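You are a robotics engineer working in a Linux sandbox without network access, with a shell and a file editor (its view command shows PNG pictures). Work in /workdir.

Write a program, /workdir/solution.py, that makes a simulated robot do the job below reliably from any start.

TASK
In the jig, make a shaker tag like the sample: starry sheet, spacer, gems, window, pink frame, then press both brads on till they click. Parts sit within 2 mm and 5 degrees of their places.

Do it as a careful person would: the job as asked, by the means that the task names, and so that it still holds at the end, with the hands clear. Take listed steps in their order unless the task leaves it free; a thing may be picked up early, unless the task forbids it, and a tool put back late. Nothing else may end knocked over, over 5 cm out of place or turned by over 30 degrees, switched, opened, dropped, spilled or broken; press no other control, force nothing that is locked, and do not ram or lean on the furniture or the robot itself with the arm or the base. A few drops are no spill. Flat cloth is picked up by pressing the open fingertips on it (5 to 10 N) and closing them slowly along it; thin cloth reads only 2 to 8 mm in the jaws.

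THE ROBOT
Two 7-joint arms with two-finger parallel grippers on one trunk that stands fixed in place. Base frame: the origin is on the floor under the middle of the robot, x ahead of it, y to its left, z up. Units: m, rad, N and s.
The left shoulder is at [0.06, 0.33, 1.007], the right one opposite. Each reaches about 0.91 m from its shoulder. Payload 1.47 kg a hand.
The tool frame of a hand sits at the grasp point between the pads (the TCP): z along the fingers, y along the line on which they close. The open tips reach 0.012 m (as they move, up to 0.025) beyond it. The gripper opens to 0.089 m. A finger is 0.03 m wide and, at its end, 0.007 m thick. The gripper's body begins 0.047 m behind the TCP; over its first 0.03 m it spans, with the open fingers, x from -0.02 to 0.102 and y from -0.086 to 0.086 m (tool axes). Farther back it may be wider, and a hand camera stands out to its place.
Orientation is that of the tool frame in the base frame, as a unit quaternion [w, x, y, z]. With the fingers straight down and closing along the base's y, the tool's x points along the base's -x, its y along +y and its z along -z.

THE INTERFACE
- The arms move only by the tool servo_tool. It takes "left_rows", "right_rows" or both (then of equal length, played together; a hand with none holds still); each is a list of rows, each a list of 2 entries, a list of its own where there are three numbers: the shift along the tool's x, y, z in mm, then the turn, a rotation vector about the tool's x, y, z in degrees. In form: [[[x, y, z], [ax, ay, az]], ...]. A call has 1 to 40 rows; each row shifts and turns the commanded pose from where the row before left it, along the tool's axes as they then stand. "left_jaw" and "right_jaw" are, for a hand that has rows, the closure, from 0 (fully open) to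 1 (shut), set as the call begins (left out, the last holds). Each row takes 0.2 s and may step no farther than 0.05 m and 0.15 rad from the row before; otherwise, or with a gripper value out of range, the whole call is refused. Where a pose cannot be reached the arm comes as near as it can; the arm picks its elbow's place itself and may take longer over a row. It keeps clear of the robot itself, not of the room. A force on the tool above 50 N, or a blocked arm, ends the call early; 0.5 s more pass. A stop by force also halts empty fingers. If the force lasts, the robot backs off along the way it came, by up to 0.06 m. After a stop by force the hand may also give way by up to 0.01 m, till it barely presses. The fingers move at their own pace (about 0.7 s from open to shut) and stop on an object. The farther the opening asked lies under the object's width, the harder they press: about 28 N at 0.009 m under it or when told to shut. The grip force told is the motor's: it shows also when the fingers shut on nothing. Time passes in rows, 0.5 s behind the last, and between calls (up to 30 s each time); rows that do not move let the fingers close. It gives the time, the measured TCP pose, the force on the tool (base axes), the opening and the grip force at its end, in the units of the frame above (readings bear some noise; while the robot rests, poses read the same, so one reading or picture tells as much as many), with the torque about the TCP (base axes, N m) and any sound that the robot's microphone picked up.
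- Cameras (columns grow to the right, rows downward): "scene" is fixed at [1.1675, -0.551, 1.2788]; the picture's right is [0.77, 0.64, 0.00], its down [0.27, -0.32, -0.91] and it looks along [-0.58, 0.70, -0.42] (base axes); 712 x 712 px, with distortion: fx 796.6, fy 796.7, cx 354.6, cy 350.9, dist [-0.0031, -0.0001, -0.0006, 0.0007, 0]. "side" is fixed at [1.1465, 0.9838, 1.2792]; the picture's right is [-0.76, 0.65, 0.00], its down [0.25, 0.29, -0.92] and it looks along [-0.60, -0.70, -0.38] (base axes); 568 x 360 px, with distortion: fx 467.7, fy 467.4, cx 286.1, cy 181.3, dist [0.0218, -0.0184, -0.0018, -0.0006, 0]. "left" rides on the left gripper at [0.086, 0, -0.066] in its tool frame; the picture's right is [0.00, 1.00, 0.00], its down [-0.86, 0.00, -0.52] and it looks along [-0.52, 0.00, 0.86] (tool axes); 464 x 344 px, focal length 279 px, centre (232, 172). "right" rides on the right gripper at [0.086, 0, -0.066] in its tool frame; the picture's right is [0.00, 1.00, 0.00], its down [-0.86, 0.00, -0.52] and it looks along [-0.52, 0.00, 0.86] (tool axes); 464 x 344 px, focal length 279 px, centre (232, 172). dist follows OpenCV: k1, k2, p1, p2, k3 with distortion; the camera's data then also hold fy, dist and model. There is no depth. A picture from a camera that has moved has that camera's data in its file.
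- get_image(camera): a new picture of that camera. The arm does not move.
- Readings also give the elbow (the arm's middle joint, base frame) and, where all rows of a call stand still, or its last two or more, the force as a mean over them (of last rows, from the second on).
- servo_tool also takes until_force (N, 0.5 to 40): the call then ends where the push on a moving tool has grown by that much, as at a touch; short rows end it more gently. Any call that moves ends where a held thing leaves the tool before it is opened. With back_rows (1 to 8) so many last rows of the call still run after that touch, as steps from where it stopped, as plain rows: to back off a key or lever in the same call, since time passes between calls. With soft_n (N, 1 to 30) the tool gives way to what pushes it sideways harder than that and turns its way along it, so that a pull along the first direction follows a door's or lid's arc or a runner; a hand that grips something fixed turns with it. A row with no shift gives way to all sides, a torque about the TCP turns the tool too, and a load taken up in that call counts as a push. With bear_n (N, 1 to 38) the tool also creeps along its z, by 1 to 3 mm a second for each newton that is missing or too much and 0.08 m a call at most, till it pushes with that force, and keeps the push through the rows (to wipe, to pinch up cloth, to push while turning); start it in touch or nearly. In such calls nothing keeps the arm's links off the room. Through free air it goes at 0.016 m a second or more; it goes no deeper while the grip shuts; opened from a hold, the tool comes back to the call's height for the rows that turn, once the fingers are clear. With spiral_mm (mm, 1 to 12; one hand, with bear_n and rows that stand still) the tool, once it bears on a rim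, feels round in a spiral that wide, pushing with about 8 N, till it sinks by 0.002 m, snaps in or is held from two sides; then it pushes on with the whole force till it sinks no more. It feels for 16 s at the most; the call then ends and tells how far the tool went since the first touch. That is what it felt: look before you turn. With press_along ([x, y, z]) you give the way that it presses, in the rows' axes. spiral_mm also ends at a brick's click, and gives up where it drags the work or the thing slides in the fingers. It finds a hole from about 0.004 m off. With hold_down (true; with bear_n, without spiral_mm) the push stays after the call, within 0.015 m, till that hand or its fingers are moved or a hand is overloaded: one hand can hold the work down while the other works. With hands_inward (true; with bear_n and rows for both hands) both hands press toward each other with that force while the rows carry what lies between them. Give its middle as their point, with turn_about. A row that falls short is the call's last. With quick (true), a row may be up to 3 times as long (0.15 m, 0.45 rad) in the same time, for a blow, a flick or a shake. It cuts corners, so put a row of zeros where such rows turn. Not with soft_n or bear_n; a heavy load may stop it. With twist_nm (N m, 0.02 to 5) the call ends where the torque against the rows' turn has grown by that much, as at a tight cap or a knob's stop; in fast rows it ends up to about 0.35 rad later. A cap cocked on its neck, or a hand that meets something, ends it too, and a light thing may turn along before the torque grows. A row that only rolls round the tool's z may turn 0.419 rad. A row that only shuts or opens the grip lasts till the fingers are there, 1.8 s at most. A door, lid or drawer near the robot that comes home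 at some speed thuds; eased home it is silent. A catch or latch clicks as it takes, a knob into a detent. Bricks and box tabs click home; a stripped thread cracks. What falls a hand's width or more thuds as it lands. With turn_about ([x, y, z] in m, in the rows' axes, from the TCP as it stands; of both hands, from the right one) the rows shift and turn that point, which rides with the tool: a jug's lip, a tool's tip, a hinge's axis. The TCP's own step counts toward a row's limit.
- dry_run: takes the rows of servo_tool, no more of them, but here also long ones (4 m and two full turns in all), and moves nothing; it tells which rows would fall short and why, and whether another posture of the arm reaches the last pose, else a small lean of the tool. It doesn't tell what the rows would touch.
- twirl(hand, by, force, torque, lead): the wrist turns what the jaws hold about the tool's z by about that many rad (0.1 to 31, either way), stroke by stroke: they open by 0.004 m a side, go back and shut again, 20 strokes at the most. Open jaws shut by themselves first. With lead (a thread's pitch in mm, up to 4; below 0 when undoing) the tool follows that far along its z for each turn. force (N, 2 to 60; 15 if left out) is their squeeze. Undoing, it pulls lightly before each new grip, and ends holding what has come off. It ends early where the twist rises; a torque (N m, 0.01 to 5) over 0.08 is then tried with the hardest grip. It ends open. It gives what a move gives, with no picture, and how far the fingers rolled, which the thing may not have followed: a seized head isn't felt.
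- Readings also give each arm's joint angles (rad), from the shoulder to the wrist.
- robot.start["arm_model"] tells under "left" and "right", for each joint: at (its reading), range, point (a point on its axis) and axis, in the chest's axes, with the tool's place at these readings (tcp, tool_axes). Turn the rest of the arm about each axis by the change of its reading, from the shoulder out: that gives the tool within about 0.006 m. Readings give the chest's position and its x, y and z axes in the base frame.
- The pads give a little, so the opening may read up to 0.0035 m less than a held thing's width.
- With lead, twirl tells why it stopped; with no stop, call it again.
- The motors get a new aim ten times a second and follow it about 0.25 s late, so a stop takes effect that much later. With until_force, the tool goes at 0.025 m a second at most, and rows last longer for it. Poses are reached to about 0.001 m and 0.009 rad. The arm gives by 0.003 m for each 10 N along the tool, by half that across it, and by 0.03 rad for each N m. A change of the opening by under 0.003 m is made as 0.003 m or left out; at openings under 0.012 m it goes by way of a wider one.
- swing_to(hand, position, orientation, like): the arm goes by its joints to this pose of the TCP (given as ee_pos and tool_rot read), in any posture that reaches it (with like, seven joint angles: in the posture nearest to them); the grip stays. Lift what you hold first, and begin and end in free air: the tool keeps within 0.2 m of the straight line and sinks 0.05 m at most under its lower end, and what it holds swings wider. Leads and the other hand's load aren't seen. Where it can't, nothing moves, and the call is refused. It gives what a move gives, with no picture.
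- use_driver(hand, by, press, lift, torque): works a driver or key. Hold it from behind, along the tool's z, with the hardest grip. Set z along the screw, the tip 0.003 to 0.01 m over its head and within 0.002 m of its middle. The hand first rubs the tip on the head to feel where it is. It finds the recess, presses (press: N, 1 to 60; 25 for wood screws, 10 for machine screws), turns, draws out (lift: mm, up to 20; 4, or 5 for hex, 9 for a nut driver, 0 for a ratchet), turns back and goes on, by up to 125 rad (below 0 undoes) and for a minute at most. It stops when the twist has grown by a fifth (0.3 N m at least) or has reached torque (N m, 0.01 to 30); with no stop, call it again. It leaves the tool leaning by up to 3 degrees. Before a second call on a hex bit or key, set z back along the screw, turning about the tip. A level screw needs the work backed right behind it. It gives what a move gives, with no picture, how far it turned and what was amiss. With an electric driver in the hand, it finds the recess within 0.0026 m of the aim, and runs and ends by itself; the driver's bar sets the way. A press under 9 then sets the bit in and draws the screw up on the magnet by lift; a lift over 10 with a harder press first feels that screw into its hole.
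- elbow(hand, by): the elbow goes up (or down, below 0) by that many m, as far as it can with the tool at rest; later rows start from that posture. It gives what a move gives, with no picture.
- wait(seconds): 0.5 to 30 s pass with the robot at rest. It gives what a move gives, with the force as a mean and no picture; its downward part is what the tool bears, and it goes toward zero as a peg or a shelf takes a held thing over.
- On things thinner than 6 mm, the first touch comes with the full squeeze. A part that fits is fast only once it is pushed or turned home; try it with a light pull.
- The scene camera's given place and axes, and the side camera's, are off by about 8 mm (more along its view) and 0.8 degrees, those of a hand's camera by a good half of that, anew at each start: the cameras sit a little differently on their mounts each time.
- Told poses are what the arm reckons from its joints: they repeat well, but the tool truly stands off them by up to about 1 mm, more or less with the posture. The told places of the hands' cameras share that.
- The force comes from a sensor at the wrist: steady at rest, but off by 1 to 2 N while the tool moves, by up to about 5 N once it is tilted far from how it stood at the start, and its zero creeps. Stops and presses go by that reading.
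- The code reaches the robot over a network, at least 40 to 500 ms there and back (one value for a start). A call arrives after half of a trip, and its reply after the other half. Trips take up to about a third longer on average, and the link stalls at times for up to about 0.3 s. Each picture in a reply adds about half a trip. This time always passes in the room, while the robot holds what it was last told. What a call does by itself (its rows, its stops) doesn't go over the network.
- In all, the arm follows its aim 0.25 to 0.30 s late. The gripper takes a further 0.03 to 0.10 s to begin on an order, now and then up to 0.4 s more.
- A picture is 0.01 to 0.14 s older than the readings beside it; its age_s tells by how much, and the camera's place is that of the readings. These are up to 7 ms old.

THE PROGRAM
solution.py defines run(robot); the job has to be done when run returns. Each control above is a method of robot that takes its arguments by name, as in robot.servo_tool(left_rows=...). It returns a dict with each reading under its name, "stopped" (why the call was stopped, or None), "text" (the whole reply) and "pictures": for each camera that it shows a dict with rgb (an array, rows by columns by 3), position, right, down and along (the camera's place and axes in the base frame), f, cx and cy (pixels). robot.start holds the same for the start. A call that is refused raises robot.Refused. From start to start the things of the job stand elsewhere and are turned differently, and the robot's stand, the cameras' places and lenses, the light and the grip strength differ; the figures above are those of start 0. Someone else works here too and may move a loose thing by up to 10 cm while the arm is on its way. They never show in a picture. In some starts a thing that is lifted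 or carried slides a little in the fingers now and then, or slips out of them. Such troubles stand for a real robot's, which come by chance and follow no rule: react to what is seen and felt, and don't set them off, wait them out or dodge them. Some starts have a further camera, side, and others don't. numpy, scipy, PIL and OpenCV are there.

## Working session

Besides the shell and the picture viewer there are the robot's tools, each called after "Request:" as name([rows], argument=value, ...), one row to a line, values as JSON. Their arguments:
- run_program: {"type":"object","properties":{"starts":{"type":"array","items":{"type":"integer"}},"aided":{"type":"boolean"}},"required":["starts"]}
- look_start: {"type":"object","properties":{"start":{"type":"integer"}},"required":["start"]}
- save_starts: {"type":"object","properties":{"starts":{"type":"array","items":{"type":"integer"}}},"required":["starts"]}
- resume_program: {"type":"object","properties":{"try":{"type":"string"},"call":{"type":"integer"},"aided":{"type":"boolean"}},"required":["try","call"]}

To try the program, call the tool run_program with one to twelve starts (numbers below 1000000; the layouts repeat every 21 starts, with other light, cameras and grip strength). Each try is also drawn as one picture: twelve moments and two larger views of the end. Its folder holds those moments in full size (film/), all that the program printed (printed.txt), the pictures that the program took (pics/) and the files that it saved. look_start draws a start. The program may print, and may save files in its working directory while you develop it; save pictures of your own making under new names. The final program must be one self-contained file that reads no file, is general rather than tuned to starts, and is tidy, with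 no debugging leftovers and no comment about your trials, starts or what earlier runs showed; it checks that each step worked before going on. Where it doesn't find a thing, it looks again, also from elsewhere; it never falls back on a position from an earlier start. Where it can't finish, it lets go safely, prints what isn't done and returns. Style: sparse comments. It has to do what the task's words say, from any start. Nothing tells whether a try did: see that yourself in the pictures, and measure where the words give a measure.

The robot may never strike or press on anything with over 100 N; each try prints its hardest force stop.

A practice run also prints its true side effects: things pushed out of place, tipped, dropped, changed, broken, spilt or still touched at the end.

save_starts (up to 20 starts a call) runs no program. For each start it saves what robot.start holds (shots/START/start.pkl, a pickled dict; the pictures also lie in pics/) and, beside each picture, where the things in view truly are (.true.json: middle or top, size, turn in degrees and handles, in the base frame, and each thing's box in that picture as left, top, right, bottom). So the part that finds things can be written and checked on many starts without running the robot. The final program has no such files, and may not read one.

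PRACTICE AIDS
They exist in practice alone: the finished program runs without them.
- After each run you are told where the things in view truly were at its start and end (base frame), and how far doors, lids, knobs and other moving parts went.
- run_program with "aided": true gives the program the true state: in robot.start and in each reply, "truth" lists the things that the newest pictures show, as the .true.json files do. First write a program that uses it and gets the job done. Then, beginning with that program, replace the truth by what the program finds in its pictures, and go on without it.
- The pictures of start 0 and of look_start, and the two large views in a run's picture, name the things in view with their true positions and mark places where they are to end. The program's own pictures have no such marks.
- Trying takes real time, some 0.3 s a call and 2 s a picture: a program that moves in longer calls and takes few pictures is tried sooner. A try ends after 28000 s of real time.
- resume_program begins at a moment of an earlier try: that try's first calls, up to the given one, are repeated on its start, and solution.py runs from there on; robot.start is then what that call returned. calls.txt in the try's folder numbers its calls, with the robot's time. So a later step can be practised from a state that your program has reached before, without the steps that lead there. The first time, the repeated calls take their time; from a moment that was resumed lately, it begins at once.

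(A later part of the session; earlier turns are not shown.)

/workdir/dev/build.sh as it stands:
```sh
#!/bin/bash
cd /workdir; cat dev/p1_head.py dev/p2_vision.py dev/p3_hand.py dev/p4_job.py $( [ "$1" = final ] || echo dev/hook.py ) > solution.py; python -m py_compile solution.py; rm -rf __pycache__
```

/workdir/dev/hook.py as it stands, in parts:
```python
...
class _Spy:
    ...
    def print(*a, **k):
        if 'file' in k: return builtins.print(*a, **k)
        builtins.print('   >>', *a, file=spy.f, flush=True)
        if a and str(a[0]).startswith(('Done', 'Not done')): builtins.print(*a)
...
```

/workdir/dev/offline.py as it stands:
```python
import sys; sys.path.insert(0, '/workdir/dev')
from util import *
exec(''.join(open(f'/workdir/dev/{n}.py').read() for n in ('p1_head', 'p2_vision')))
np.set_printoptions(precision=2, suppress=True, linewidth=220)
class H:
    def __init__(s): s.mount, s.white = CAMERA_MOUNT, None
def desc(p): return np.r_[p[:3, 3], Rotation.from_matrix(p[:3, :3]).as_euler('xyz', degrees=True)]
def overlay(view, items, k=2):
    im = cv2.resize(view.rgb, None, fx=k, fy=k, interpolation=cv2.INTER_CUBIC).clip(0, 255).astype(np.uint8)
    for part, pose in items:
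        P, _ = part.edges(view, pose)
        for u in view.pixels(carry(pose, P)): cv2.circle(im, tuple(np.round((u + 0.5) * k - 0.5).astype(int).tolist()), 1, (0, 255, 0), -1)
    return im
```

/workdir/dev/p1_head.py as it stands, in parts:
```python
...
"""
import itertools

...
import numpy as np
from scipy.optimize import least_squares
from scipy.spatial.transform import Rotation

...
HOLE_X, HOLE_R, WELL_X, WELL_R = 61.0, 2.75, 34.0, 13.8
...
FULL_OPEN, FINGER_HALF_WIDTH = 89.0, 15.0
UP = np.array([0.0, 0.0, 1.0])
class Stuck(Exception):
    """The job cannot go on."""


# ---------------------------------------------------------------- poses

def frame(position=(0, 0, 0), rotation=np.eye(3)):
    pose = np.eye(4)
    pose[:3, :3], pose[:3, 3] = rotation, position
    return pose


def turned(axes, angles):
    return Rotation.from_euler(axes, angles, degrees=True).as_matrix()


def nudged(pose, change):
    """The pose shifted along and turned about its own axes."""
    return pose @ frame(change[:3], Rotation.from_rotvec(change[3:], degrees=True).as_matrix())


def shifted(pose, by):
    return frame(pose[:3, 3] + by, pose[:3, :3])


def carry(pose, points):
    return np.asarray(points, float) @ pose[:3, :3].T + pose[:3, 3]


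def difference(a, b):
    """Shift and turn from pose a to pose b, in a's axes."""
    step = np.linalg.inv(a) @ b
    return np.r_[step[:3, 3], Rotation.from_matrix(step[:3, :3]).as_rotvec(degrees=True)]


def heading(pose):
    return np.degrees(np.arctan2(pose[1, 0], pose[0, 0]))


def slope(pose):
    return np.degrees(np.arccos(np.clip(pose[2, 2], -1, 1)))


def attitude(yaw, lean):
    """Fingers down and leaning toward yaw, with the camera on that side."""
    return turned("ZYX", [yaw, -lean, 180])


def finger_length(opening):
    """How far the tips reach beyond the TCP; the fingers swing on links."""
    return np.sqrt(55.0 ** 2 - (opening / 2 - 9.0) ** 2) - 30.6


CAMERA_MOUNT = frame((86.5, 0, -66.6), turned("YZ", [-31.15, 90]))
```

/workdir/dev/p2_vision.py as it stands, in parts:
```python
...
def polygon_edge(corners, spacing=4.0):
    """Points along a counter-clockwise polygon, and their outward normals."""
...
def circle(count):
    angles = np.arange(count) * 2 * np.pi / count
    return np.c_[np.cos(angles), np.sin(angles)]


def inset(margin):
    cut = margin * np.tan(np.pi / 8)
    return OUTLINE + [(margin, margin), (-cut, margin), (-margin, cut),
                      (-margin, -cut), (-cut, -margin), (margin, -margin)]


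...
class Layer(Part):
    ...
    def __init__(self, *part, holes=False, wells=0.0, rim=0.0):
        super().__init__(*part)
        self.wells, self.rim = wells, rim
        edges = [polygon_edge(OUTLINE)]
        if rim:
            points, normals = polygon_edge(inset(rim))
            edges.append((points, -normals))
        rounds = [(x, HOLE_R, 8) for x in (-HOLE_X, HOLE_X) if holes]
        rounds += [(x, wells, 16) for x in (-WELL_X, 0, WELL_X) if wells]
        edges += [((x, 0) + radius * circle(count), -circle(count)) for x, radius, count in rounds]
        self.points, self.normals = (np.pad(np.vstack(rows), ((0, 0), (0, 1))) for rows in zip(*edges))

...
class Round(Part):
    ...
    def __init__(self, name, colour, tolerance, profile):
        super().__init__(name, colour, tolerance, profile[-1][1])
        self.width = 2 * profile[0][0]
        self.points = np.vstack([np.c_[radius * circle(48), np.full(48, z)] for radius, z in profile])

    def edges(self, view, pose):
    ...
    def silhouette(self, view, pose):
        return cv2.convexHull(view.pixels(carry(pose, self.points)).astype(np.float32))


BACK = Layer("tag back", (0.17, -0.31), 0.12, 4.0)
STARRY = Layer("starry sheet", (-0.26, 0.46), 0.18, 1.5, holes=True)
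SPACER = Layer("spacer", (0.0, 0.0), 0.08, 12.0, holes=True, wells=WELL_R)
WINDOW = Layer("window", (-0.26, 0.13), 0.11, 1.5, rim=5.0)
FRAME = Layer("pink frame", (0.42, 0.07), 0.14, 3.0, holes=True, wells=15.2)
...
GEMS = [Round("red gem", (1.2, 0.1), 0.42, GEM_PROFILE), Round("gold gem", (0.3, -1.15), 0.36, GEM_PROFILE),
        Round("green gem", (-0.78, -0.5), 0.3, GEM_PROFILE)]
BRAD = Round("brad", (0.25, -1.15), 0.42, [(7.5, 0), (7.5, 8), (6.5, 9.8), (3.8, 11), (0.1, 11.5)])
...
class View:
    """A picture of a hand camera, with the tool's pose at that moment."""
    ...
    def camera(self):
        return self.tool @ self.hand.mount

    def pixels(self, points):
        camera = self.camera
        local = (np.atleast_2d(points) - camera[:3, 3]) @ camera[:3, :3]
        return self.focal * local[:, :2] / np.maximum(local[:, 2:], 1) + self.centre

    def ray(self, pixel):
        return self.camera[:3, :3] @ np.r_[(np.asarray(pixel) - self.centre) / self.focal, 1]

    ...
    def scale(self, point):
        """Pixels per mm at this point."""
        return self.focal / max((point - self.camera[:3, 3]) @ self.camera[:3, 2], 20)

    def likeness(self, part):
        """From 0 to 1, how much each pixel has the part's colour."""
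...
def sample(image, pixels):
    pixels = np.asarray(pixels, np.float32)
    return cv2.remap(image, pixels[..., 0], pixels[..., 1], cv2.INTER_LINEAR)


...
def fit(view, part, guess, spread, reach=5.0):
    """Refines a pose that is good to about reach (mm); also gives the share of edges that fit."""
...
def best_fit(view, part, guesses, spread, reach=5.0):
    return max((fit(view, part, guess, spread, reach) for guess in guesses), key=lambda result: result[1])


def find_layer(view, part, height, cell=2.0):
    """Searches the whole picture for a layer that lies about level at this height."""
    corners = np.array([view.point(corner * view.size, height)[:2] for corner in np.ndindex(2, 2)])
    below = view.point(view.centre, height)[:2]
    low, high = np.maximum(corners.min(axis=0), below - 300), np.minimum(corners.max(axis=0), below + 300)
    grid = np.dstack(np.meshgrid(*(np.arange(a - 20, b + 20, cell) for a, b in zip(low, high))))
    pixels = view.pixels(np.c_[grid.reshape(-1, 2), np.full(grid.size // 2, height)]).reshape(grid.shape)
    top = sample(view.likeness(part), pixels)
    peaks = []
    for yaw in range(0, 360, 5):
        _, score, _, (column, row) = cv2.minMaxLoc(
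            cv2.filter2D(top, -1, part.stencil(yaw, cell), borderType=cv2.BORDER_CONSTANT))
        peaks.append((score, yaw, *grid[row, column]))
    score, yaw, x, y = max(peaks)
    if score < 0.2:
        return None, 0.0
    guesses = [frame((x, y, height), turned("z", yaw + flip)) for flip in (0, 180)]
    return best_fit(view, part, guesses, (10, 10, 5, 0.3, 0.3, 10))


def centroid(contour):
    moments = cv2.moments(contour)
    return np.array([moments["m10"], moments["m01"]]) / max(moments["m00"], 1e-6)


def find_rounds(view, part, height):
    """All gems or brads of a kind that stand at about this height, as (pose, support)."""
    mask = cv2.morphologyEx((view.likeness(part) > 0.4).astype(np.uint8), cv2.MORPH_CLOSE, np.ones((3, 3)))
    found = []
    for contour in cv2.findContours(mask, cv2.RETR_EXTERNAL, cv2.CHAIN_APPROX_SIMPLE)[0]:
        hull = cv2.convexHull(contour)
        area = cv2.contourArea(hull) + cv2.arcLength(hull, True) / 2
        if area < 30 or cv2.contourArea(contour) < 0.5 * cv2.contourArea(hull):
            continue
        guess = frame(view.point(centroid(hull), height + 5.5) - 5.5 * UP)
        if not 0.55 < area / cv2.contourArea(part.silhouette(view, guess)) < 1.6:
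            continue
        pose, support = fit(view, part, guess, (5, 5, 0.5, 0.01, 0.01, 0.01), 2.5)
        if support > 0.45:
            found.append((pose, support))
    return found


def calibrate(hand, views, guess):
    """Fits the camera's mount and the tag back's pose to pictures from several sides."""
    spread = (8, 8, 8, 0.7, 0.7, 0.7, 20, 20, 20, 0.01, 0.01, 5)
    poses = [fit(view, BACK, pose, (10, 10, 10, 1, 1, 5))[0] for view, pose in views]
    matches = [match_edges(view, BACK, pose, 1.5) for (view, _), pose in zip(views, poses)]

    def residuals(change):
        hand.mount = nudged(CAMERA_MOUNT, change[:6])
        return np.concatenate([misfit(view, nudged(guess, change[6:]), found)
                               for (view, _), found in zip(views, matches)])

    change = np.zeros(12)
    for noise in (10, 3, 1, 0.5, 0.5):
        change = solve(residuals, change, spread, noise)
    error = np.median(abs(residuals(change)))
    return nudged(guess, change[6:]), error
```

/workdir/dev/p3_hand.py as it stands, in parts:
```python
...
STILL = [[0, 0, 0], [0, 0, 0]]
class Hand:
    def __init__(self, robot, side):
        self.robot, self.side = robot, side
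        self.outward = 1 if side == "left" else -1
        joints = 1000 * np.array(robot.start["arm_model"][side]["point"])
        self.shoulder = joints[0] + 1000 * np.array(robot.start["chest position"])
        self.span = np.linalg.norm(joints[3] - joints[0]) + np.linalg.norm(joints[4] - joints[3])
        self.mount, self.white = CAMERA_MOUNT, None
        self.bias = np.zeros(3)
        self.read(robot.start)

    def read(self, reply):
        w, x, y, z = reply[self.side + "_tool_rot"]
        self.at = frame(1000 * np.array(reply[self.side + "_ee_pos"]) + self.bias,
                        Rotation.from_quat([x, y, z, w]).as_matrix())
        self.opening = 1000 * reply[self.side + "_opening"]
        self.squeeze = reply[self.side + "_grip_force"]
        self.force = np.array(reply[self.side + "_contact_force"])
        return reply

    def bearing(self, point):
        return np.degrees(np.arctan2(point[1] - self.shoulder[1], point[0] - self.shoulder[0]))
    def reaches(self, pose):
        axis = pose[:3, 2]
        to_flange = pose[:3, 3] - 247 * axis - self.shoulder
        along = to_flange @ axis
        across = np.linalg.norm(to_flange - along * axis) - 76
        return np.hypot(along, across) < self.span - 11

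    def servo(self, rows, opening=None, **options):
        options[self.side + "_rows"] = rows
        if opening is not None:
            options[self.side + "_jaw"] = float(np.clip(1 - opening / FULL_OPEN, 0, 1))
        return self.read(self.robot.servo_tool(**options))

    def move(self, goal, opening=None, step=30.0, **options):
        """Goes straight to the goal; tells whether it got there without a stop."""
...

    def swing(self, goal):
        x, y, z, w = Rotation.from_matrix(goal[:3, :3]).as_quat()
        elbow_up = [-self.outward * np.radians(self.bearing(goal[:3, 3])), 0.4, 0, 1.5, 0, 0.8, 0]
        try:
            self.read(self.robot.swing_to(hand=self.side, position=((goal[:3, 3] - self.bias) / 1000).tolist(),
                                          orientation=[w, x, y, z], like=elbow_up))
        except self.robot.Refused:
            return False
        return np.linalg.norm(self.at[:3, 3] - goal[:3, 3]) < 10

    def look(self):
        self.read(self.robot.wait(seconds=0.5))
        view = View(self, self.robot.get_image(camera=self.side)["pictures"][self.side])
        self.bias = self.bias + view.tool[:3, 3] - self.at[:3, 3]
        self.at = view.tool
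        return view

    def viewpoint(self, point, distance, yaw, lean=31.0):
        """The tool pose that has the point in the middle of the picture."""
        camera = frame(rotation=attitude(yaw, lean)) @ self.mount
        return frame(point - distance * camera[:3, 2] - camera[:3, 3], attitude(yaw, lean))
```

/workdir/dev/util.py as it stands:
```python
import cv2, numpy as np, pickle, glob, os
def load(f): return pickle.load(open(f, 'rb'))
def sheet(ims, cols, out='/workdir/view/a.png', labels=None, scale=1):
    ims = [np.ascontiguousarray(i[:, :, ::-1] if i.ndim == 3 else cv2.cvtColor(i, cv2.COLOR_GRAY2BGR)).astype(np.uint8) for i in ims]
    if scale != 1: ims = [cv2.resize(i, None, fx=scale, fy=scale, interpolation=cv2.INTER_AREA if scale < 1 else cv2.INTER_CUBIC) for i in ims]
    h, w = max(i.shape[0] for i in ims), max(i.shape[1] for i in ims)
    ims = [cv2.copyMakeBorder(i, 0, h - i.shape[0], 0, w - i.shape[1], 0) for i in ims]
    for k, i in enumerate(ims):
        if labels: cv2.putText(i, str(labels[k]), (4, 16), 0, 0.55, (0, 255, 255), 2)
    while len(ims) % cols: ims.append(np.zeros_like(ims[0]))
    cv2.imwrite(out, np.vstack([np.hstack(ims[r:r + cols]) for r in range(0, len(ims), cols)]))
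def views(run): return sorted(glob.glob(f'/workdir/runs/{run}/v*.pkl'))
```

Request:
resume_program(try="010_start1", call=83)

```text
start 1: the program ran to its end; ended at 240 s after 54 calls; force stops 0; side effects: shake sheet is still touched; picture: runs/014_start1/film.png
truly, at the start (base frame, m): starry sheet middle [0.61, -0.192, 0.773], turned -86.0 degrees; thick spacer middle [0.641, 0.343, 0.778], turned -90.0 degrees; clear window middle [0.605, -0.102, 0.773], turned -86.0 degrees; front frame middle [0.641, 0.253, 0.773], turned -90.0 degrees; red gem middle [0.585, 0.18, 0.768], turned -90.0 degrees; gold gem middle [0.695, 0.179, 0.768], turned -90.0 degrees; green gem middle [0.64, 0.18, 0.768], turned -90.0 degrees; brass brad middle [0.585, -0.266, 0.769], turned -86.0 degrees; brass brad middle [0.645, -0.262, 0.769], turned -86.0 degrees; brad tray middle [0.609, -0.177, 0.765], turned -86.0 degrees; tag back middle [0.651, 0.07, 0.78], turned -90.0 degrees; tag jig middle [0.645, 0.07, 0.764], turned -90.0 degrees; gem tray middle [0.641, 0.268, 0.765], turned -90.0 degrees
truly, at the end (base frame, m): starry sheet middle [0.641, 0.067, 0.801], turned -90.0 degrees; thick spacer middle [0.642, 0.344, 0.778], turned -92.0 degrees; clear window middle [0.605, -0.102, 0.773], turned -86.0 degrees; front frame middle [0.641, 0.253, 0.773], turned -90.0 degrees; red gem middle [0.585, 0.18, 0.768], turned -90.0 degrees; gold gem middle [0.695, 0.179, 0.768], turned -90.0 degrees; green gem middle [0.64, 0.18, 0.768], turned -90.0 degrees; brass brad middle [0.585, -0.266, 0.769], turned -86.0 degrees; brass brad middle [0.645, -0.262, 0.769], turned -86.0 degrees; tag back middle [0.651, 0.07, 0.78], turned -90.0 degrees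; tag jig middle [0.645, 0.07, 0.764], turned -90.0 degrees; gem tray middle [0.641, 0.268, 0.765], turned -90.0 degrees; sample tag middle [0.858, 0.017, 0.825], turned -63.0 degrees; brad tray middle [0.609, -0.177, 0.765], turned -86.0 degrees; gift tag middle [0.926, 0.173, 0.769], turned -124.0 degrees; cover of the winter card middle [0.898, 0.33, 0.763], turned to -0.0 degrees (shut 0.0, open 170.0)
truly, parts that move: cover of the winter card turns from 0 (shut) to 170 (open) degrees: -0 at the start, -0 to -0 on the way, -0 at the end; press cover plate turns from 0 (shut) to 108 (open) degrees: 0 at the start, 0 to 0 on the way, 0 at the end; press bed slides from 0 (shut) to 250 (open) mm: 0 at the start, 0 to 0 on the way, 0 at the end
(0, 0) err [ 0.1  0.3 -0.1] [0.2 0.2 0. ] free [  0.2   0.4 -10.1] [-0.2  0.   0. ]
(1, 0) err [ 0.1 -0.6 -0.3] [ 0.  -0.5 -0.3] STOP [ 0.1  0.1 -6.6] [-0.5 -0.2 -0.1]
(-1, 0) err [ 0.1 -0.1  0.9] [0.2 0.1 0.3] free [ -0.9  -0.2 -10.8] [-0.1 -0.3  0.2]
(0, 1) err [-0.1 -0.   0.4] [-0.1 -0.2  0.2] STOP [ 0.1  0.7 -6.4] [-0.2 -0.3  0.2]
(0, -1) err [ 0.3 -0.5  0.2] [ 0.2 -0.2  0.1] free [  0.   -0.6 -10.7] [ 0.  -0.1  0.2]
(1.7, 0) err [-0.2 -0.4  0. ] [-0.2 -0.4  0. ] STOP [ 1.7 -0.5 -3.4] [ 0.1 -0.3  0.7]
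(-1.7, 0) err [0.2 0.9 0.2] [0.4 0.7 0.3] free [ -1.2  -0.8 -10.1] [ 0.  -0.2  0.2]
(0, 1.7) err [-0.6  0.5 -0.2] [-0.5  0.3 -0.5] STOP [-0.5  1.7 -3.3] [-0.1 -0.1  0.6]
(0, -1.7) err [ 0.3 -0.8  0. ] [ 0.1 -0.6 -0.3] STOP [ 0.2 -2.3 -3.5] [0.  0.2 0.7]
(2.5, 0) err [-0.6  0.4 -1.1] [-0.2  0.3 -0.6] STOP [ 2.   0.1 -3.2] [-0.3 -0.1  1. ]
(-2.5, 0) err [0.7 0.6 0.4] [0.8 0.5 0.2] STOP [-2.2  0.1 -6. ] [1.4 0.  0.5]
(0, 2.5) err [-0.3 -0.5 -0.3] [-0.2 -0.6 -0.3] STOP [ 0.2  2.6 -3.4] [-0.1 -0.1  0.8]
(0, -2.5) err [ 0.2 -0.7  0.7] [ 0.  -0.5  0.3] STOP [ 0.3 -3.1 -3.5] [0.  0.  0.8]
```

```bash
cd /workdir/dev; cat >> p2_vision.py <<'E'


def find_sample(view):
    """The pink face with three wells in a row that stands highest, at any tilt."""
    mask = (view.likeness(FRAME) > 0.3).astype(np.uint8)
    contours, nesting = cv2.findContours(mask, cv2.RETR_CCOMP, cv2.CHAIN_APPROX_NONE)
    holes = {}
    for index, contour in enumerate(contours):
        if nesting[0, index, 3] >= 0 and cv2.contourArea(contour) > 60:
            holes.setdefault(nesting[0, index, 3], []).append(contour)
    guesses = []
    for group in holes.values():
        for pair in itertools.permutations(sorted(group, key=cv2.contourArea)[-4:], 2):
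            rays = [view.ray(centroid(hole)) for hole in pair]
            widths = [max(cv2.minAreaRect(hole)[1]) for hole in pair]
            depth = 2 * FRAME.wells * view.focal / np.mean(widths)
            if not 1.5 < depth * np.linalg.norm(rays[0] - rays[1]) / WELL_X < 2.4:
                continue
            ahead = (rays[0] - rays[1]) / np.linalg.norm(rays[0] - rays[1])
            side = np.cross(ahead, rays[0]) / np.linalg.norm(np.cross(ahead, rays[0]))
            guesses.append(frame(view.camera[:3, 3] + depth * np.mean(rays, axis=0),
                                 np.c_[ahead, side, np.cross(ahead, side)]))
    fits = [fit(view, FRAME, guess, (10, 10, 20, 15, 15, 10), 7) for guess in guesses]
    fits = [fit(view, FRAME, pose, (10, 10, 20, 15, 15, 10), 3) for pose, _ in fits]
    return fits


def gem_evidence(view, pose):
    """For each well of the sample, from the pointed end on, how much it shows of each gem's colour."""
    disc = np.vstack([radius * circle(4 * radius) for radius in range(1, 10)])
    hues = np.array([gem.colour for gem in GEMS])
    hues /= np.linalg.norm(hues, axis=1)[:, None]
    rows = []
    for x in (WELL_X, 0, -WELL_X):
        chroma = sample(view.chroma, view.pixels(carry(pose, np.c_[disc + (x, 0), np.full(len(disc), -5)]))[None])[0]
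        strength = np.linalg.norm(chroma, axis=1)[:, None]
        rows.append((np.minimum(strength, 0.4) * np.exp(8 * (chroma @ hues.T / (strength + 1e-6) - 1))).mean(axis=0))
    return np.array(rows)
E
python - <<'E'
from offline import *
ims=[]
for s in [0,2,5,7,8,11,14,18,20,33]:
    P=[load(f) for f in views(f'009_start{s}')]
    h=H(); View(h,P[0]); L=[p for p in P[4:] if p['side']=='left']; v=View(h,L[-4])
    F=sorted(find_sample(v),key=lambda r:-r[1])
    print(s,[round(f[1],2) for f in F], desc(F[0][0]) if F else None)
    if F: print('   ',gem_evidence(v,F[0][0]).ravel())
    ims.append(overlay(v,[(FRAME,F[0][0])] if F else [],1))
sheet(ims,4,scale=0.85)
E
```

```text
0 [np.float64(0.74), np.float64(0.67), np.float64(0.35), np.float64(0.34)] [911.43  65.41 846.92  -2.17 -29.34  17.06]
    [0.26 0.   0.   0.   0.26 0.   0.   0.   0.28]
2 [np.float64(0.64), np.float64(0.59), np.float64(0.39), np.float64(0.36)] [960.35 117.82 841.34  -0.27 -29.67  12.96]
    [0.27 0.   0.   0.   0.25 0.   0.   0.   0.26]
5 [np.float64(0.85), np.float64(0.75), np.float64(0.6), np.float64(0.53)] [884.33 116.08 844.65  -0.46 -30.46   2.46]
    [0.26 0.   0.   0.   0.27 0.   0.   0.   0.13]
7 [np.float64(0.78), np.float64(0.67), np.float64(0.43), np.float64(0.35)] [990.52  17.63 848.17  -1.95 -29.67  19.63]
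    [0.26 0.   0.   0.   0.26 0.   0.   0.   0.28]
8 [np.float64(0.83), np.float64(0.75), np.float64(0.39), np.float64(0.35)] [967.62 -58.67 844.12  -2.16 -30.14   4.6 ]
    [0.26 0.   0.   0.   0.22 0.   0.   0.   0.26]
11 [np.float64(0.86), np.float64(0.76), np.float64(0.53), np.float64(0.48)] [940.46  48.05 854.48  -0.15 -29.89   1.11]
    [0.26 0.   0.   0.   0.24 0.   0.   0.   0.07]
14 [np.float64(0.81), np.float64(0.7), np.float64(0.37), np.float64(0.29)] [868.14 -70.13 836.06  -0.68 -30.26 -12.61]
    [0.27 0.   0.   0.   0.01 0.   0.   0.   0.02]
18 [np.float64(0.66), np.float64(0.5), np.float64(0.4), np.float64(0.35)] [944.98  67.95 839.33  -1.9  -29.3    6.62]
    [0.26 0.   0.   0.   0.25 0.   0.   0.   0.27]
20 [np.float64(0.81), np.float64(0.71), np.float64(0.41), np.float64(0.39)] [920.92 131.48 836.47   1.17 -29.73 -15.92]
    [0.27 0.   0.   0.   0.1  0.   0.   0.   0.09]
33 [np.float64(0.87), np.float64(0.76), np.float64(0.58), np.float64(0.54)] [943.47  38.37 852.78  -0.91 -30.1   -2.32]
    [0.21 0.   0.   0.   0.02 0.   0.   0.   0.12]
```

View /workdir/view/a.png

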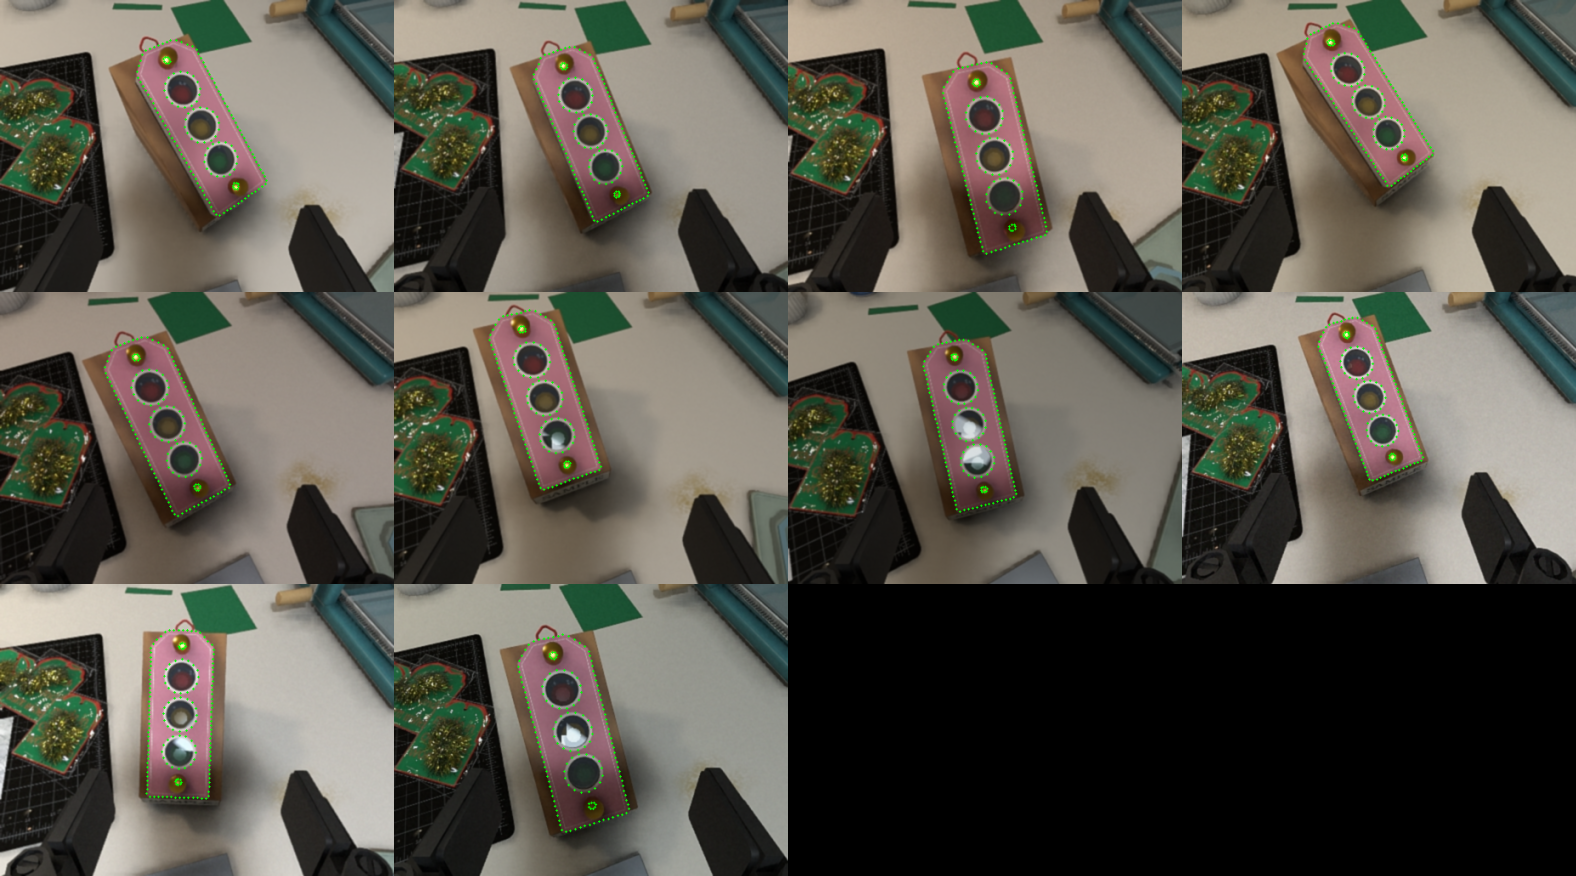

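```bash
cd /workdir/dev; python - <<'E'
s=open('p2_vision.py').read()
s=s.replace('''    fits = [fit(view, FRAME, guess, (10, 10, 20, 15, 15, 10), 7) for guess in guesses]
    fits = [fit(view, FRAME, pose, (10, 10, 20, 15, 15, 10), 3) for pose, _ in fits]
    return fits
''','''    found = []
    for pose in guesses:
        for reach in (7, 3):
            pose, support = fit(view, FRAME, pose, (10, 10, 20, 15, 15, 10), reach)
        corners = view.pixels(carry(pose, [(x, y, 0) for x in (-70, 70) for y in (-23, 23)]))
        square, pointed = sample(view.likeness(FRAME), corners.reshape(2, 2, 2)).mean(axis=1)
        if support > 0.5 and square > pointed + 0.15 and pose[2, 3] > lowest:
            found.append((pose, support))
    return max(found, key=lambda result: result[1], default=(None, 0))[0]
''').replace('''def find_sample(view):
    """The pink face with three wells in a row that stands highest, at any tilt."""''','''def find_sample(view, lowest):
    """A pink face with three wells in a row, at any tilt and above the given height."""''')
a=s.index("def find_rounds"); b=s.index("def calibrate")
s=s[:a]+'''def find_rounds(view, part, height, leeway):
    """All gems or brads of a kind that stand within leeway of this height, as (pose, support)."""
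    mask = cv2.morphologyEx((view.likeness(part) > 0.4).astype(np.uint8), cv2.MORPH_CLOSE, np.ones((3, 3)))
    found = []
    for contour in cv2.findContours(mask, cv2.RETR_EXTERNAL, cv2.CHAIN_APPROX_SIMPLE)[0]:
        hull = cv2.convexHull(contour)
        area = cv2.contourArea(hull) + cv2.arcLength(hull, True) / 2
        if area < 30 or cv2.contourArea(contour) < 0.4 * cv2.contourArea(hull):
            continue
        guess = frame(view.point(centroid(hull), height + 5.5) - 5.5 * UP)
        if not 0.4 < area / cv2.contourArea(part.silhouette(view, guess)) < 1.8:
            continue
        pose, support = fit(view, part, guess, (10, 10, leeway, 0.01, 0.01, 0.01), 2.5)
        if support > 0.4:
            found.append((pose, support))
    return found


def triangulate(sightings):
    """Where the lines of sight to a round part meet, and by how much they miss."""
    rows, sides = [], []
    for view, pose in sightings:
        origin = view.camera[:3, 3] - 5.5 * UP
        ray = pose[:3, 3] - origin
        rows.append(np.eye(3) - np.outer(ray, ray) / (ray @ ray))
        sides.append(rows[-1] @ origin)
    point, miss = np.linalg.lstsq(np.vstack(rows), np.hstack(sides), rcond=None)[:2]
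    return point, np.sqrt(miss.sum())


'''+s[b:]
s=s.replace("return best_fit(view, part, guesses, (10, 10, 5, 0.3, 0.3, 10))","return best_fit(view, part, guesses, (10, 10, 8, 3, 3, 10))")
open('p2_vision.py','w').write(s)

s=open('p3_hand.py').read()
s=s.replace('''        self.bias = np.zeros(3)
''','''        self.back = None
        self.bias = np.zeros(3)
        self.clicks = 0
''').replace('''        return reply

    def bearing''','''        self.clicks += any(sound in line for line in reply["text"].splitlines() if line.startswith("heard")
                           for sound in ("snap", "click"))
        return reply

    def bearing''')
s=s.replace('''    def swing(''','''    def bear(self, force):
        """Pushes straight down, giving way sideways."""
        self.servo([STILL] * 10, bear_n=force, soft_n=2, press_along=(-self.at[2, :3]).tolist())

    def holds(self, part):
        return abs(self.opening - part.width + 0.5) < 1.7 and self.squeeze > 5

    def swing(''')
open('p3_hand.py','w').write(s)
E
cat > p4_job.py <<'E'

# ---------------------------------------------------------------- grips

def tip_height(tool, opening):
    return carry(tool, [(x, 0, finger_length(opening)) for x in (-FINGER_HALF_WIDTH, FINGER_HALF_WIDTH)])[:, 2].min()


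def fingertips(corner, lean, opening):
    """The tool pose that has the fingers' lowest edge at this point."""
    rotation = attitude(0, lean)
    return frame(corner - rotation @ (-FINGER_HALF_WIDTH, 0, finger_length(opening)), rotation)


def grasp(part, lean, along=0.0):
    """The tool's pose in the part's frame."""
    rise = np.tan(np.radians(lean))
    behind = min(FINGER_HALF_WIDTH, 2.5 / max(rise, 0.01))
    low = -min(part.thickness + 3.5, 8) if isinstance(part, Layer) else 3.5 - behind * rise
    return fingertips(np.array([along - behind, 0, low]), lean, part.width)


def finger_clearance(tool, opening, obstacles):
    """The room between the open fingers' lower ends and points on the bench."""
    local = (obstacles - tool[:3, 3]) @ tool[:3, :3]
    beyond = [abs(local[:, 0]) - FINGER_HALF_WIDTH, abs(abs(local[:, 1]) - opening / 2 - 4.5) - 4.5,
              local[:, 2] - finger_length(opening)]
    return np.linalg.norm(np.maximum(beyond, 0), axis=0).min()


def distance(a, b):
    return np.linalg.norm(a[:2, 3] - b[:2, 3])


def desc(p): return np.r_[p[:3, 3], Rotation.from_matrix(p[:3, :3]).as_euler('xyz', degrees=True)]


Plan = collections.namedtuple("Plan", "hand pose grasp target")


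# ---------------------------------------------------------------- the job

BENCH = 760.0
TABLE, TRAY, PEDESTAL, POST, CLEAR = -11.0, -7.0, 2.0, 25.0, 35.0  # heights over the tag back's face
LOOKOUTS = [(x, y) for x in (680, 560) for y in (270, -140, 70, -300, 430)]
FEELERS = np.vstack([np.zeros((2, 2)), 1.1 * circle(6), 2.2 * circle(12)])


class Job:
    def __init__(self, robot):
        self.hands = [Hand(robot, side) for side in ("left", "right")]
        self.active = None
        self.level = BENCH + 10
        self.surveys = []
        self.places = {}
        self.obstacles = {}
        self.capped = []
        self.sample = None
        self.picked_at = None

    # Getting about

    def park(self, hand):
        hand.swing(frame((520, 520 * hand.outward, self.level + 210), attitude(20 * hand.outward, 15)))

    def above(self, tool, opening, height=CLEAR):
        """The pose, raised if the fingertips would be under that height."""
        return shifted(tool, max(self.level + height - tip_height(tool, opening), 0) * UP)

    def lift(self, hand, height=CLEAR):
        return hand.move(self.above(hand.at, hand.opening, height), step=10)

    def stand_down(self):
        if self.active:
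            self.lift(self.active, CLEAR + 60)
            self.park(self.active)
        self.active = None

    def go(self, hand, goal, opening=None):
        goal = self.above(goal, opening or hand.opening)
        if hand is not self.active:
            self.stand_down()
            self.active = hand
            hand.swing(self.above(goal, hand.opening, CLEAR + 70))
        elif tip_height(hand.at, hand.opening) < self.level + CLEAR - 3:
            self.lift(hand)
        if not hand.move(goal, opening):
            print("RESWING", desc(goal))
            self.lift(hand, CLEAR + 70)
            hand.swing(self.above(goal, hand.opening, CLEAR + 70))
            return hand.move(goal)
        return True

    def nearest_hand(self, point):
        return min(self.hands, key=lambda hand: np.linalg.norm(hand.shoulder - point))

    def look_at(self, point, distance, turn=0, leans=(31, 40, 50, 60, 70)):
        hand = self.nearest_hand(point)
        goals = [hand.viewpoint(point, distance, hand.bearing(point) / 2 + turn, lean) for lean in leans]
        self.go(hand, next((goal for goal in goals if hand.reaches(goal)), goals[-1]), FULL_OPEN)
        return hand.look()

    # Finding things

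    def spot(self, view, part, leeway=1.0):
        """Poses of the loose parts of a kind in a picture."""
        if isinstance(part, Layer):
            pose, support = find_layer(view, part, self.level + (0 if part is BACK else PEDESTAL + part.thickness))
            print("spot", part.name, round(support, 2), desc(pose) if pose is not None else None)
            return [pose] if support > 0.5 and -16 < pose[2, 3] - self.level < 45 else []
        found = sorted(find_rounds(view, part, self.level + TRAY, leeway), key=lambda result: -result[1])
        print("spot", part.name, [(desc(p)[:3], round(s, 2)) for p, s in found])
        taken = [point for point in self.capped] + (list(carry(self.sample, [(x, 0, 0) for x in range(-60, 61, 15)]))
                                                    if self.sample is not None else [])
        return [pose for pose, _ in found
                if all(np.linalg.norm(view.pixels(point) - view.pixels(pose[:3, 3] + 5 * UP)) > 12 * view.scale(point)
                       for point in taken)]

    def sightings(self, part):
        """Yields where a part may be: first from earlier pictures, then from new ones."""
        if part in self.places:
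            yield self.places[part]
            for turn, reach in ((0, 200), (30, 300)):
                yield from self.spot(self.look_at(self.places[part][:3, 3], reach, turn), part)
        else:
            for view in self.surveys:
                yield from self.spot(view, part)
        for reach in (330, 220):
            for x, y in LOOKOUTS:
                self.surveys.append(self.look_at(np.array([x, y, self.level]), reach))
                yield from self.spot(self.surveys[-1], part)

    def calibrate(self, hand, back):
        """Looks at the tag back from several sides, to place it and the camera exactly."""
        bearing, options = hand.bearing(back[:3, 3]), {}
        for yaw, lean, aside in itertools.product((heading(back), bearing - 35, bearing + 35),
                                                  (31, 10, 45, 55), (0, -45, 45)):
            goal = hand.viewpoint(back[:3, 3] + attitude(yaw, 0)[:, 1] * aside, 175, yaw, lean)
            if hand.reaches(self.above(goal, FULL_OPEN)) and (aside == 0 or yaw == heading(back)):
                options[yaw / 50, lean / 25, aside / 50] = goal
        chosen = list(options)[:1]
        while len(chosen) < min(7, len(options)):
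            chosen.append(max(options, key=lambda key: np.linalg.norm(np.subtract(chosen, key), axis=1).min()))
        views = []
        for key in sorted(chosen):
            self.go(hand, options[key], FULL_OPEN)
            view = hand.look()
            views += [(view, pose) for pose in self.spot(view, BACK) if distance(pose, back) < 40]
        if len(views) >= 4:
            pose, error = calibrate(hand, views, frame(back[:3, 3], turned("z", heading(back))))
            print("cal", hand.side, difference(CAMERA_MOUNT, hand.mount), desc(pose), error)
            if error < 0.7:
                hand.back, self.level = pose, pose[2, 3]
        return hand.back is not None

    def find_jig(self):
        for x, y in LOOKOUTS[1::-1]:
            self.surveys.append(self.look_at(np.array([x, y, self.level]), 330))
        for back in self.sightings(BACK):
            near = self.nearest_hand(back[:3, 3])
            if self.calibrate(near, back):
                break
        else:
            raise Stuck("the tag back was not found")
        for hand in self.hands:
            if hand is not near and not self.calibrate(hand, near.back):
                print("CALIBRATION FAILED")
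        self.obstacles[BACK] = carry(near.back, [(*point, z) for point in polygon_edge(inset(-8))[0] for z in (0, 10)])

    def read_sample(self):
        """The gems in the sample's order, from the pointed end on."""
        back = next(hand.back for hand in self.hands if hand.back is not None)
        evidence = np.zeros((3, 3))
        for aside, turn in itertools.product((0, -150, 150), (0, 25, -25)):
            point = carry(back, (220, aside, 60)) if self.sample is None else self.sample[:3, 3]
            view = self.look_at(point, 240 - aside / 10, turn, (60 + aside / 15, 70))
            pose = find_sample(view, self.level + 30)
            if pose is not None:
                self.sample = pose
                evidence += gem_evidence(view, pose)
                orders = sorted((evidence[range(3), order].sum(), order) for order in itertools.permutations(range(3)))
                print("sample", desc(pose), evidence.ravel())
                if orders[-1][0] - orders[-2][0] > 0.25:
                    return [GEMS[index] for index in orders[-1][1]]
        raise Stuck("the sample could not be read")

    def note_obstacles(self, view, part, pose):
        """Remembers what stands near the part."""
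        for other in GEMS + [BRAD]:
            poses = [p for p, _ in find_rounds(view, other, self.level + TRAY, 1) if distance(p, pose) > 12]
            self.obstacles[other] = np.vstack([np.empty((0, 3))] + [carry(p, other.points[::4]) for p in poses])

    # Picking up

    def plan(self, part, pose, seat):
        """Chooses the hand and its attitude: upright if it reaches, with room for the fingers."""
        obstacles = np.vstack([points for kind, points in self.obstacles.items() if kind is not part or kind is BRAD])
        flat, plans = isinstance(part, Layer), []
        for hand in (hand for hand in self.hands if hand.back is not None):
            target, bearing = hand.back @ frame(seat), hand.bearing(pose[:3, 3])
            if flat:
                ways = [(pose, along, 0.4 * abs(along)) for along in (0, -25, 25)]
            else:
                ways = [(frame(pose[:3, 3], turned("z", bearing + turn)), 0, 0.1 * abs(turn))
                        for turn in range(-90, 91, 10)]
                turn = hand.bearing(target[:3, 3]) - heading(target)
                target = nudged(target, np.r_[np.zeros(5), turn if part is BRAD else np.clip(turn, -20, 20)])
            for source, along, cost in ways:
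                for lean in range(10 if flat else 0, 50, 3):
                    grip = grasp(part, lean, along)
                    if all(hand.reaches(shifted(end @ grip, up * UP)) for end in (source, target) for up in (0, 45)):
                        room = finger_clearance(source @ grip, part.gape, obstacles)
                        cost += lean + 15 * max(3 - room, 0) + np.linalg.norm(pose[:3, 3] - hand.shoulder) / 100
                        plans.append((cost, Plan(hand, source, grip, target)))
                        break
        return min(plans, key=lambda entry: entry[0], default=(0, None))[1]

    def inspect(self, plan, part):
        """Measures the part from just above, ending with the fingers over it."""
        hand, hover, seen = plan.hand, plan.pose @ plan.grasp, []
        hover = self.above(hover, part.gape, max(CLEAR, plan.pose[2, 3] - self.level + 22))
        if isinstance(part, Layer):
            self.go(hand, hover, part.gape)
            return next(iter(self.spot(hand.look(), part)), None)
        pose = plan.pose
        for behind in (45, 0):
            self.go(hand, shifted(hover, np.r_[(pose - plan.pose)[:2, 3], 0] - behind * plan.pose[:3, 0]), part.gape)
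            view = hand.look()
            found = self.spot(view, part, 10)
            if not found:
                return None
            sighted = min(found, key=lambda p: np.linalg.norm(view.pixels(p[:3, 3]) - view.pixels(pose[:3, 3])))
            seen.append((view, sighted))
            pose = frame(view.point(view.pixels(sighted[:3, 3])[0], pose[2, 3]))
            if behind:
                self.note_obstacles(view, part, pose)
        point, miss = triangulate(seen)
        size = np.mean([view.scale(sighted[:3, 3]) / view.scale(point) for view, sighted in seen])
        print("triangulated", point, round(miss, 2), round(size, 2))
        return frame(point) if miss < 2 and abs(size - 1) < 0.13 and -15 < point[2] - self.level < 35 else None

    def locate(self, part, seat):
        """Finds the part and brings a hand over it; gives the plan for taking it."""
        for pose in self.sightings(part):
            for _ in range(4):
                plan = self.plan(part, pose, seat)
                pose = plan and self.inspect(plan, part)
                if pose is None:
                    break
                self.places[part] = pose
                better = self.plan(part, pose, seat)
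                if better and better.hand is plan.hand:
                    change = difference(plan.pose @ plan.grasp, better.pose @ better.grasp)
                    if np.linalg.norm(change[:3]) < 12 and np.linalg.norm(change[3:]) < 7:
                        return better
        raise Stuck(f"the {part.name} was not found within reach")

    def pick(self, part, plan):
        """Grips and lifts the part; gives its pose in the tool's frame, or None."""
        hand, pose, goal = plan.hand, plan.pose, plan.pose @ plan.grasp
        hand.move(shifted(goal, (hand.at[2, 3] - goal[2, 3]) * UP))
        hand.move(shifted(goal, 22 * UP), step=4, until_force=4)
        if isinstance(part, Layer):
            hand.move(goal, step=1.5, until_force=3)
            if tip_height(hand.at, part.width) > pose[2, 3] - 0.5:
                print("BLOCKED")
                return None
        else:
            depth = tip_height(goal, hand.opening) - pose[2, 3]
            touched = not hand.move(shifted(goal, -(depth + 3) * UP), step=1, until_force=3)
            floor = tip_height(hand.at, hand.opening) - pose[2, 3]
            print("floor", touched, round(floor, 2))
            if floor > 3.5:
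                self.obstacles[len(self.obstacles)] = carry(goal, [(0, side * (part.gape / 2 + 4), 18) for side in (-1, 1)])
                return None
            if touched:
                pose, goal = (shifted(p, np.clip(floor, -2, 1) * UP) for p in (pose, goal))
            hand.move(shifted(goal, max(hand.at[2, 3] + 0.8 - goal[2, 3], 0) * UP))
        hand.grip(part.pinch)
        self.picked_at = hand.at
        hold = np.linalg.inv(hand.at) @ pose
        hold[1, 3] = 0
        if hand.holds(part):
            self.lift(hand, CLEAR + 5)
        return hold if hand.holds(part) else None

    # Putting in place

    def review(self, hand, part, hold):
        """Measures anew how the part sits in the fingers."""
        view = hand.look()
        if not hand.holds(part):
            raise Slipped
        spread = (5, 2, 3, 3, 8, 3) if isinstance(part, Layer) else (4, 0.4, 0.1, 0.01, 0.01, 0.01)
        pose, support = max((fit(view, part, view.tool @ hold, spread, reach) for reach in (2, 6)),
                            key=lambda result: result[1])
        print("hold change", difference(view.tool @ hold, pose), round(support, 2))
        return np.linalg.inv(view.tool) @ pose if support > 0.35 else hold

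    def bring(self, hand, part, hold, pose, **options):
        """Moves the held part to the pose; tells whether nothing stopped it."""
        arrived = hand.move(pose @ np.linalg.inv(hold), **options)
        if not hand.holds(part):
            raise Slipped
        return arrived

    def align(self, hand, part, hold, pose):
        for _ in range(4):
            self.bring(hand, part, hold, pose, step=8)
            hold = self.review(hand, part, hold)
            error = difference(pose, hand.at @ hold)
            print("align", error)
            if np.linalg.norm(error[:2]) + abs(error[5]) * isinstance(part, Layer) < 0.7 and abs(error[2]) < 1.2:
                break
        return hold

    def thread(self, hand, part, hold, target):
        """Lowers a layer or brad over the posts, feeling around if it lands on their tips."""
        foot = part.thickness if isinstance(part, Layer) else 0
        tips = shifted(target, (hand.back[2, 3] + POST + foot - target[2, 3]) * UP)
        for offset in FEELERS:
            aside = np.r_[offset, 0]
            hold = self.align(hand, part, hold, shifted(tips, aside + 3 * UP))
            self.bring(hand, part, hold, shifted(tips, aside - 8 * UP), step=0.6, until_force=2.5)
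            depth = tips[2, 3] - (hand.at @ hold)[2, 3]
            print("depth", offset, round(depth, 1))
            if depth > 2.4:
                break
            hand.rise(5, step=3)
        else:
            raise Stuck(f"the {part.name} would not go over the posts")
        for force in (4, 6):
            if tip_height(hand.at, part.width) > target[2, 3] - foot + 2.5:
                hand.rise(target[2, 3] - 1 - (hand.at @ hold)[2, 3], step=1, until_force=force)
        print("down", difference(target, hand.at @ hold))

    def sink(self, hand, part, hold, target):
        """Lowers a gem into its well until the fingertips touch the spacer."""
        rim = target[2, 3] + SPACER.thickness
        for _ in range(4):
            hover = shifted(target, (rim + 2.5 - tip_height(target @ np.linalg.inv(hold), part.width)) * UP)
            hold = self.align(hand, part, hold, hover)
            self.bring(hand, part, hold, shifted(hover, -5 * UP), step=0.7, until_force=2.5)
            print("down", difference(target, hand.at @ hold))
            if distance(target, hand.at @ hold) < 0.8:
                break

    def deliver(self, part, plan, hold):
        hand, target = plan.hand, plan.target
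        hold = self.review(hand, part, hold)
        over = self.above(target @ np.linalg.inv(hold), part.width, CLEAR + 5) @ hold
        if isinstance(part, Round):
            across = hand.back[:3, 1]
            self.bring(hand, part, hold, shifted(over, 60 * across * np.sign(across @ (hand.at - over)[:3, 3])))
        self.bring(hand, part, hold, over)
        hold = self.review(hand, part, hold)
        (self.sink if part in GEMS else self.thread)(hand, part, hold, target)
        hand.grip(part.width + 7)
        self.lift(hand, CLEAR + 10)

    def seated(self, hand, part, seat):
        """Looks whether the part lies in its place."""
        target = hand.back @ frame(seat)
        spread = (5, 5, 5, 3, 3, 3) if isinstance(part, Layer) else (3, 3, 0.3, 0.01, 0.01, 0.01)
        if part is BRAD:
            target = shifted(target, 1.5 * UP)
        for turn in (None, 20, -20):
            view = hand.look() if turn is None else self.look_at(target[:3, 3], 170, turn)
            pose, support = fit(view, part, target, spread, 3)
            error = difference(target, pose)
            print("RESULT", part.name, error, round(support, 2))
            if support > 0.45 and np.linalg.norm(error[:2]) < (4 if part in GEMS else 2.5) \
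                    and abs(error[2]) < 2.5 and slope(pose) < 2.5:
                return True
        return False

    def install(self, part, seat):
        for _ in range(6):
            plan = self.locate(part, seat)
            hand = plan.hand
            print("PUT", part.name, hand.side, desc(plan.pose), "lean", round(180 - slope(plan.grasp)))
            if isinstance(part, Layer):
                self.obstacles[part] = carry(plan.pose, part.points)
            hold = self.pick(part, plan)
            if hold is None:
                print("PICK FAILED")
                hand.grip(part.gape)
                continue
            try:
                self.deliver(part, plan, hold)
            except Slipped:
                print("SLIPPED")
                self.places[part] = frame(np.r_[hand.at[:2, 3], plan.pose[2, 3]], turned("z", heading(hand.at)))
                hand.grip(part.gape)
                self.lift(hand, CLEAR + 10)
                if distance(hand.at @ hold, plan.target) > 20:
                    continue
            self.places[part] = plan.target
            if self.seated(hand, part, seat):
                del self.places[part]
                return
        raise Stuck(f"the {part.name} could not be put in its place")

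    def press(self, seat):
        """Pushes on a brad's head with the shut fingertips until it clicks."""
        options = []
        for hand in (hand for hand in self.hands if hand.back is not None):
            head = carry(hand.back, np.add(seat, (0, 0, BRAD.thickness + 2)))
            for lean in (0, *range(8, 50, 2)):
                tips = fingertips(np.array([-0.5 if lean else -FINGER_HALF_WIDTH, 0, 0]), lean, 0)
                tool = frame(head, turned("z", hand.bearing(head))) @ tips
                if all(hand.reaches(shifted(tool, up * UP)) for up in (-35, 25)):
                    options.append((lean + np.linalg.norm(head - hand.shoulder) / 100, hand, tool))
        _, hand, tool = min(options, key=lambda option: option[0])
        print("PRESS", hand.side, round(180 - slope(tool)))
        for _ in range(3):
            clicks = hand.clicks
            self.go(hand, shifted(tool, 20 * UP), 0)
            hand.move(shifted(tool, 5 * UP), step=5)
            hand.look()
            hand.move(shifted(tool, -5 * UP), step=1, until_force=3)
            print("touch", hand.at[2, 3] - tool[2, 3])
            for force in (15, 25, 32, 38):
                hand.bear(force)
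                print("bear", force, hand.at[:3, 3] - tool[:3, 3])
                if hand.clicks > clicks:
                    break
            hand.bear(2)
            hand.rise(25, step=8)
            if hand.clicks > clicks:
                self.capped.append(carry(hand.back, np.add(seat, (0, 0, 6))))
                return
        raise Stuck("a brad did not click")

    def do(self):
        for hand in self.hands:
            self.park(hand)
        self.find_jig()
        gems = self.read_sample()
        for part in (STARRY, SPACER, WINDOW, FRAME):
            for pose in [pose for view in self.surveys for pose in self.spot(view, part)][:1]:
                self.obstacles[part] = carry(pose, part.points)
        height = 0
        for part in (STARRY, SPACER, WINDOW, FRAME):
            height += part.thickness
            self.install(part, (0, 0, height))
            if part is SPACER:
                for gem, x in zip(gems, (WELL_X, 0, -WELL_X)):
                    self.install(gem, (x, 0, STARRY.thickness))
        for x in (HOLE_X, -HOLE_X):
            clicks = sum(hand.clicks for hand in self.hands)
            self.install(BRAD, (x, 0, height))
            if sum(hand.clicks for hand in self.hands) == clicks:
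                self.press((x, 0, height))

    def let_go(self):
        hand = self.active
        if hand and hand.squeeze > 5 and hand.opening > 5:
            self.go(hand, self.picked_at)
            hand.move(self.picked_at, step=1.5, until_force=3)
            hand.grip(hand.opening + 10)
        self.stand_down()


def run(robot):
    job = Job(robot)
    try:
        job.do()
        print("Done: the tag is assembled and both brads clicked.")
    except (Stuck, robot.Refused) as trouble:
        print(f"Not done: {trouble}.")
    job.let_go()
E
python - <<'E'
s=open('p1_head.py').read()
s=s.replace("import itertools","import collections\nimport itertools").replace("from scipy.optimize import least_squares\n","")
s=s.replace('''    """The job cannot go on."""
''','''    """The job cannot go on."""


class Slipped(Exception):
    """A part has left the fingers."""
''')
open('p1_head.py','w').write(s)
s=open('p2_vision.py').read()
s=s.replace('''        self.wells, self.rim = wells, rim
''','''        self.wells, self.rim = wells, rim
        self.gape, self.pinch = self.width + 14, self.width - (3 if self.thickness < 2 else 9)
''').replace('''        self.width = 2 * profile[0][0]
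''','''        self.width = 2 * profile[0][0]
        self.gape, self.pinch = self.width + 11, self.width - 10
''')
open('p2_vision.py','w').write(s)
E
./build.sh
```

```text
(no output)
```

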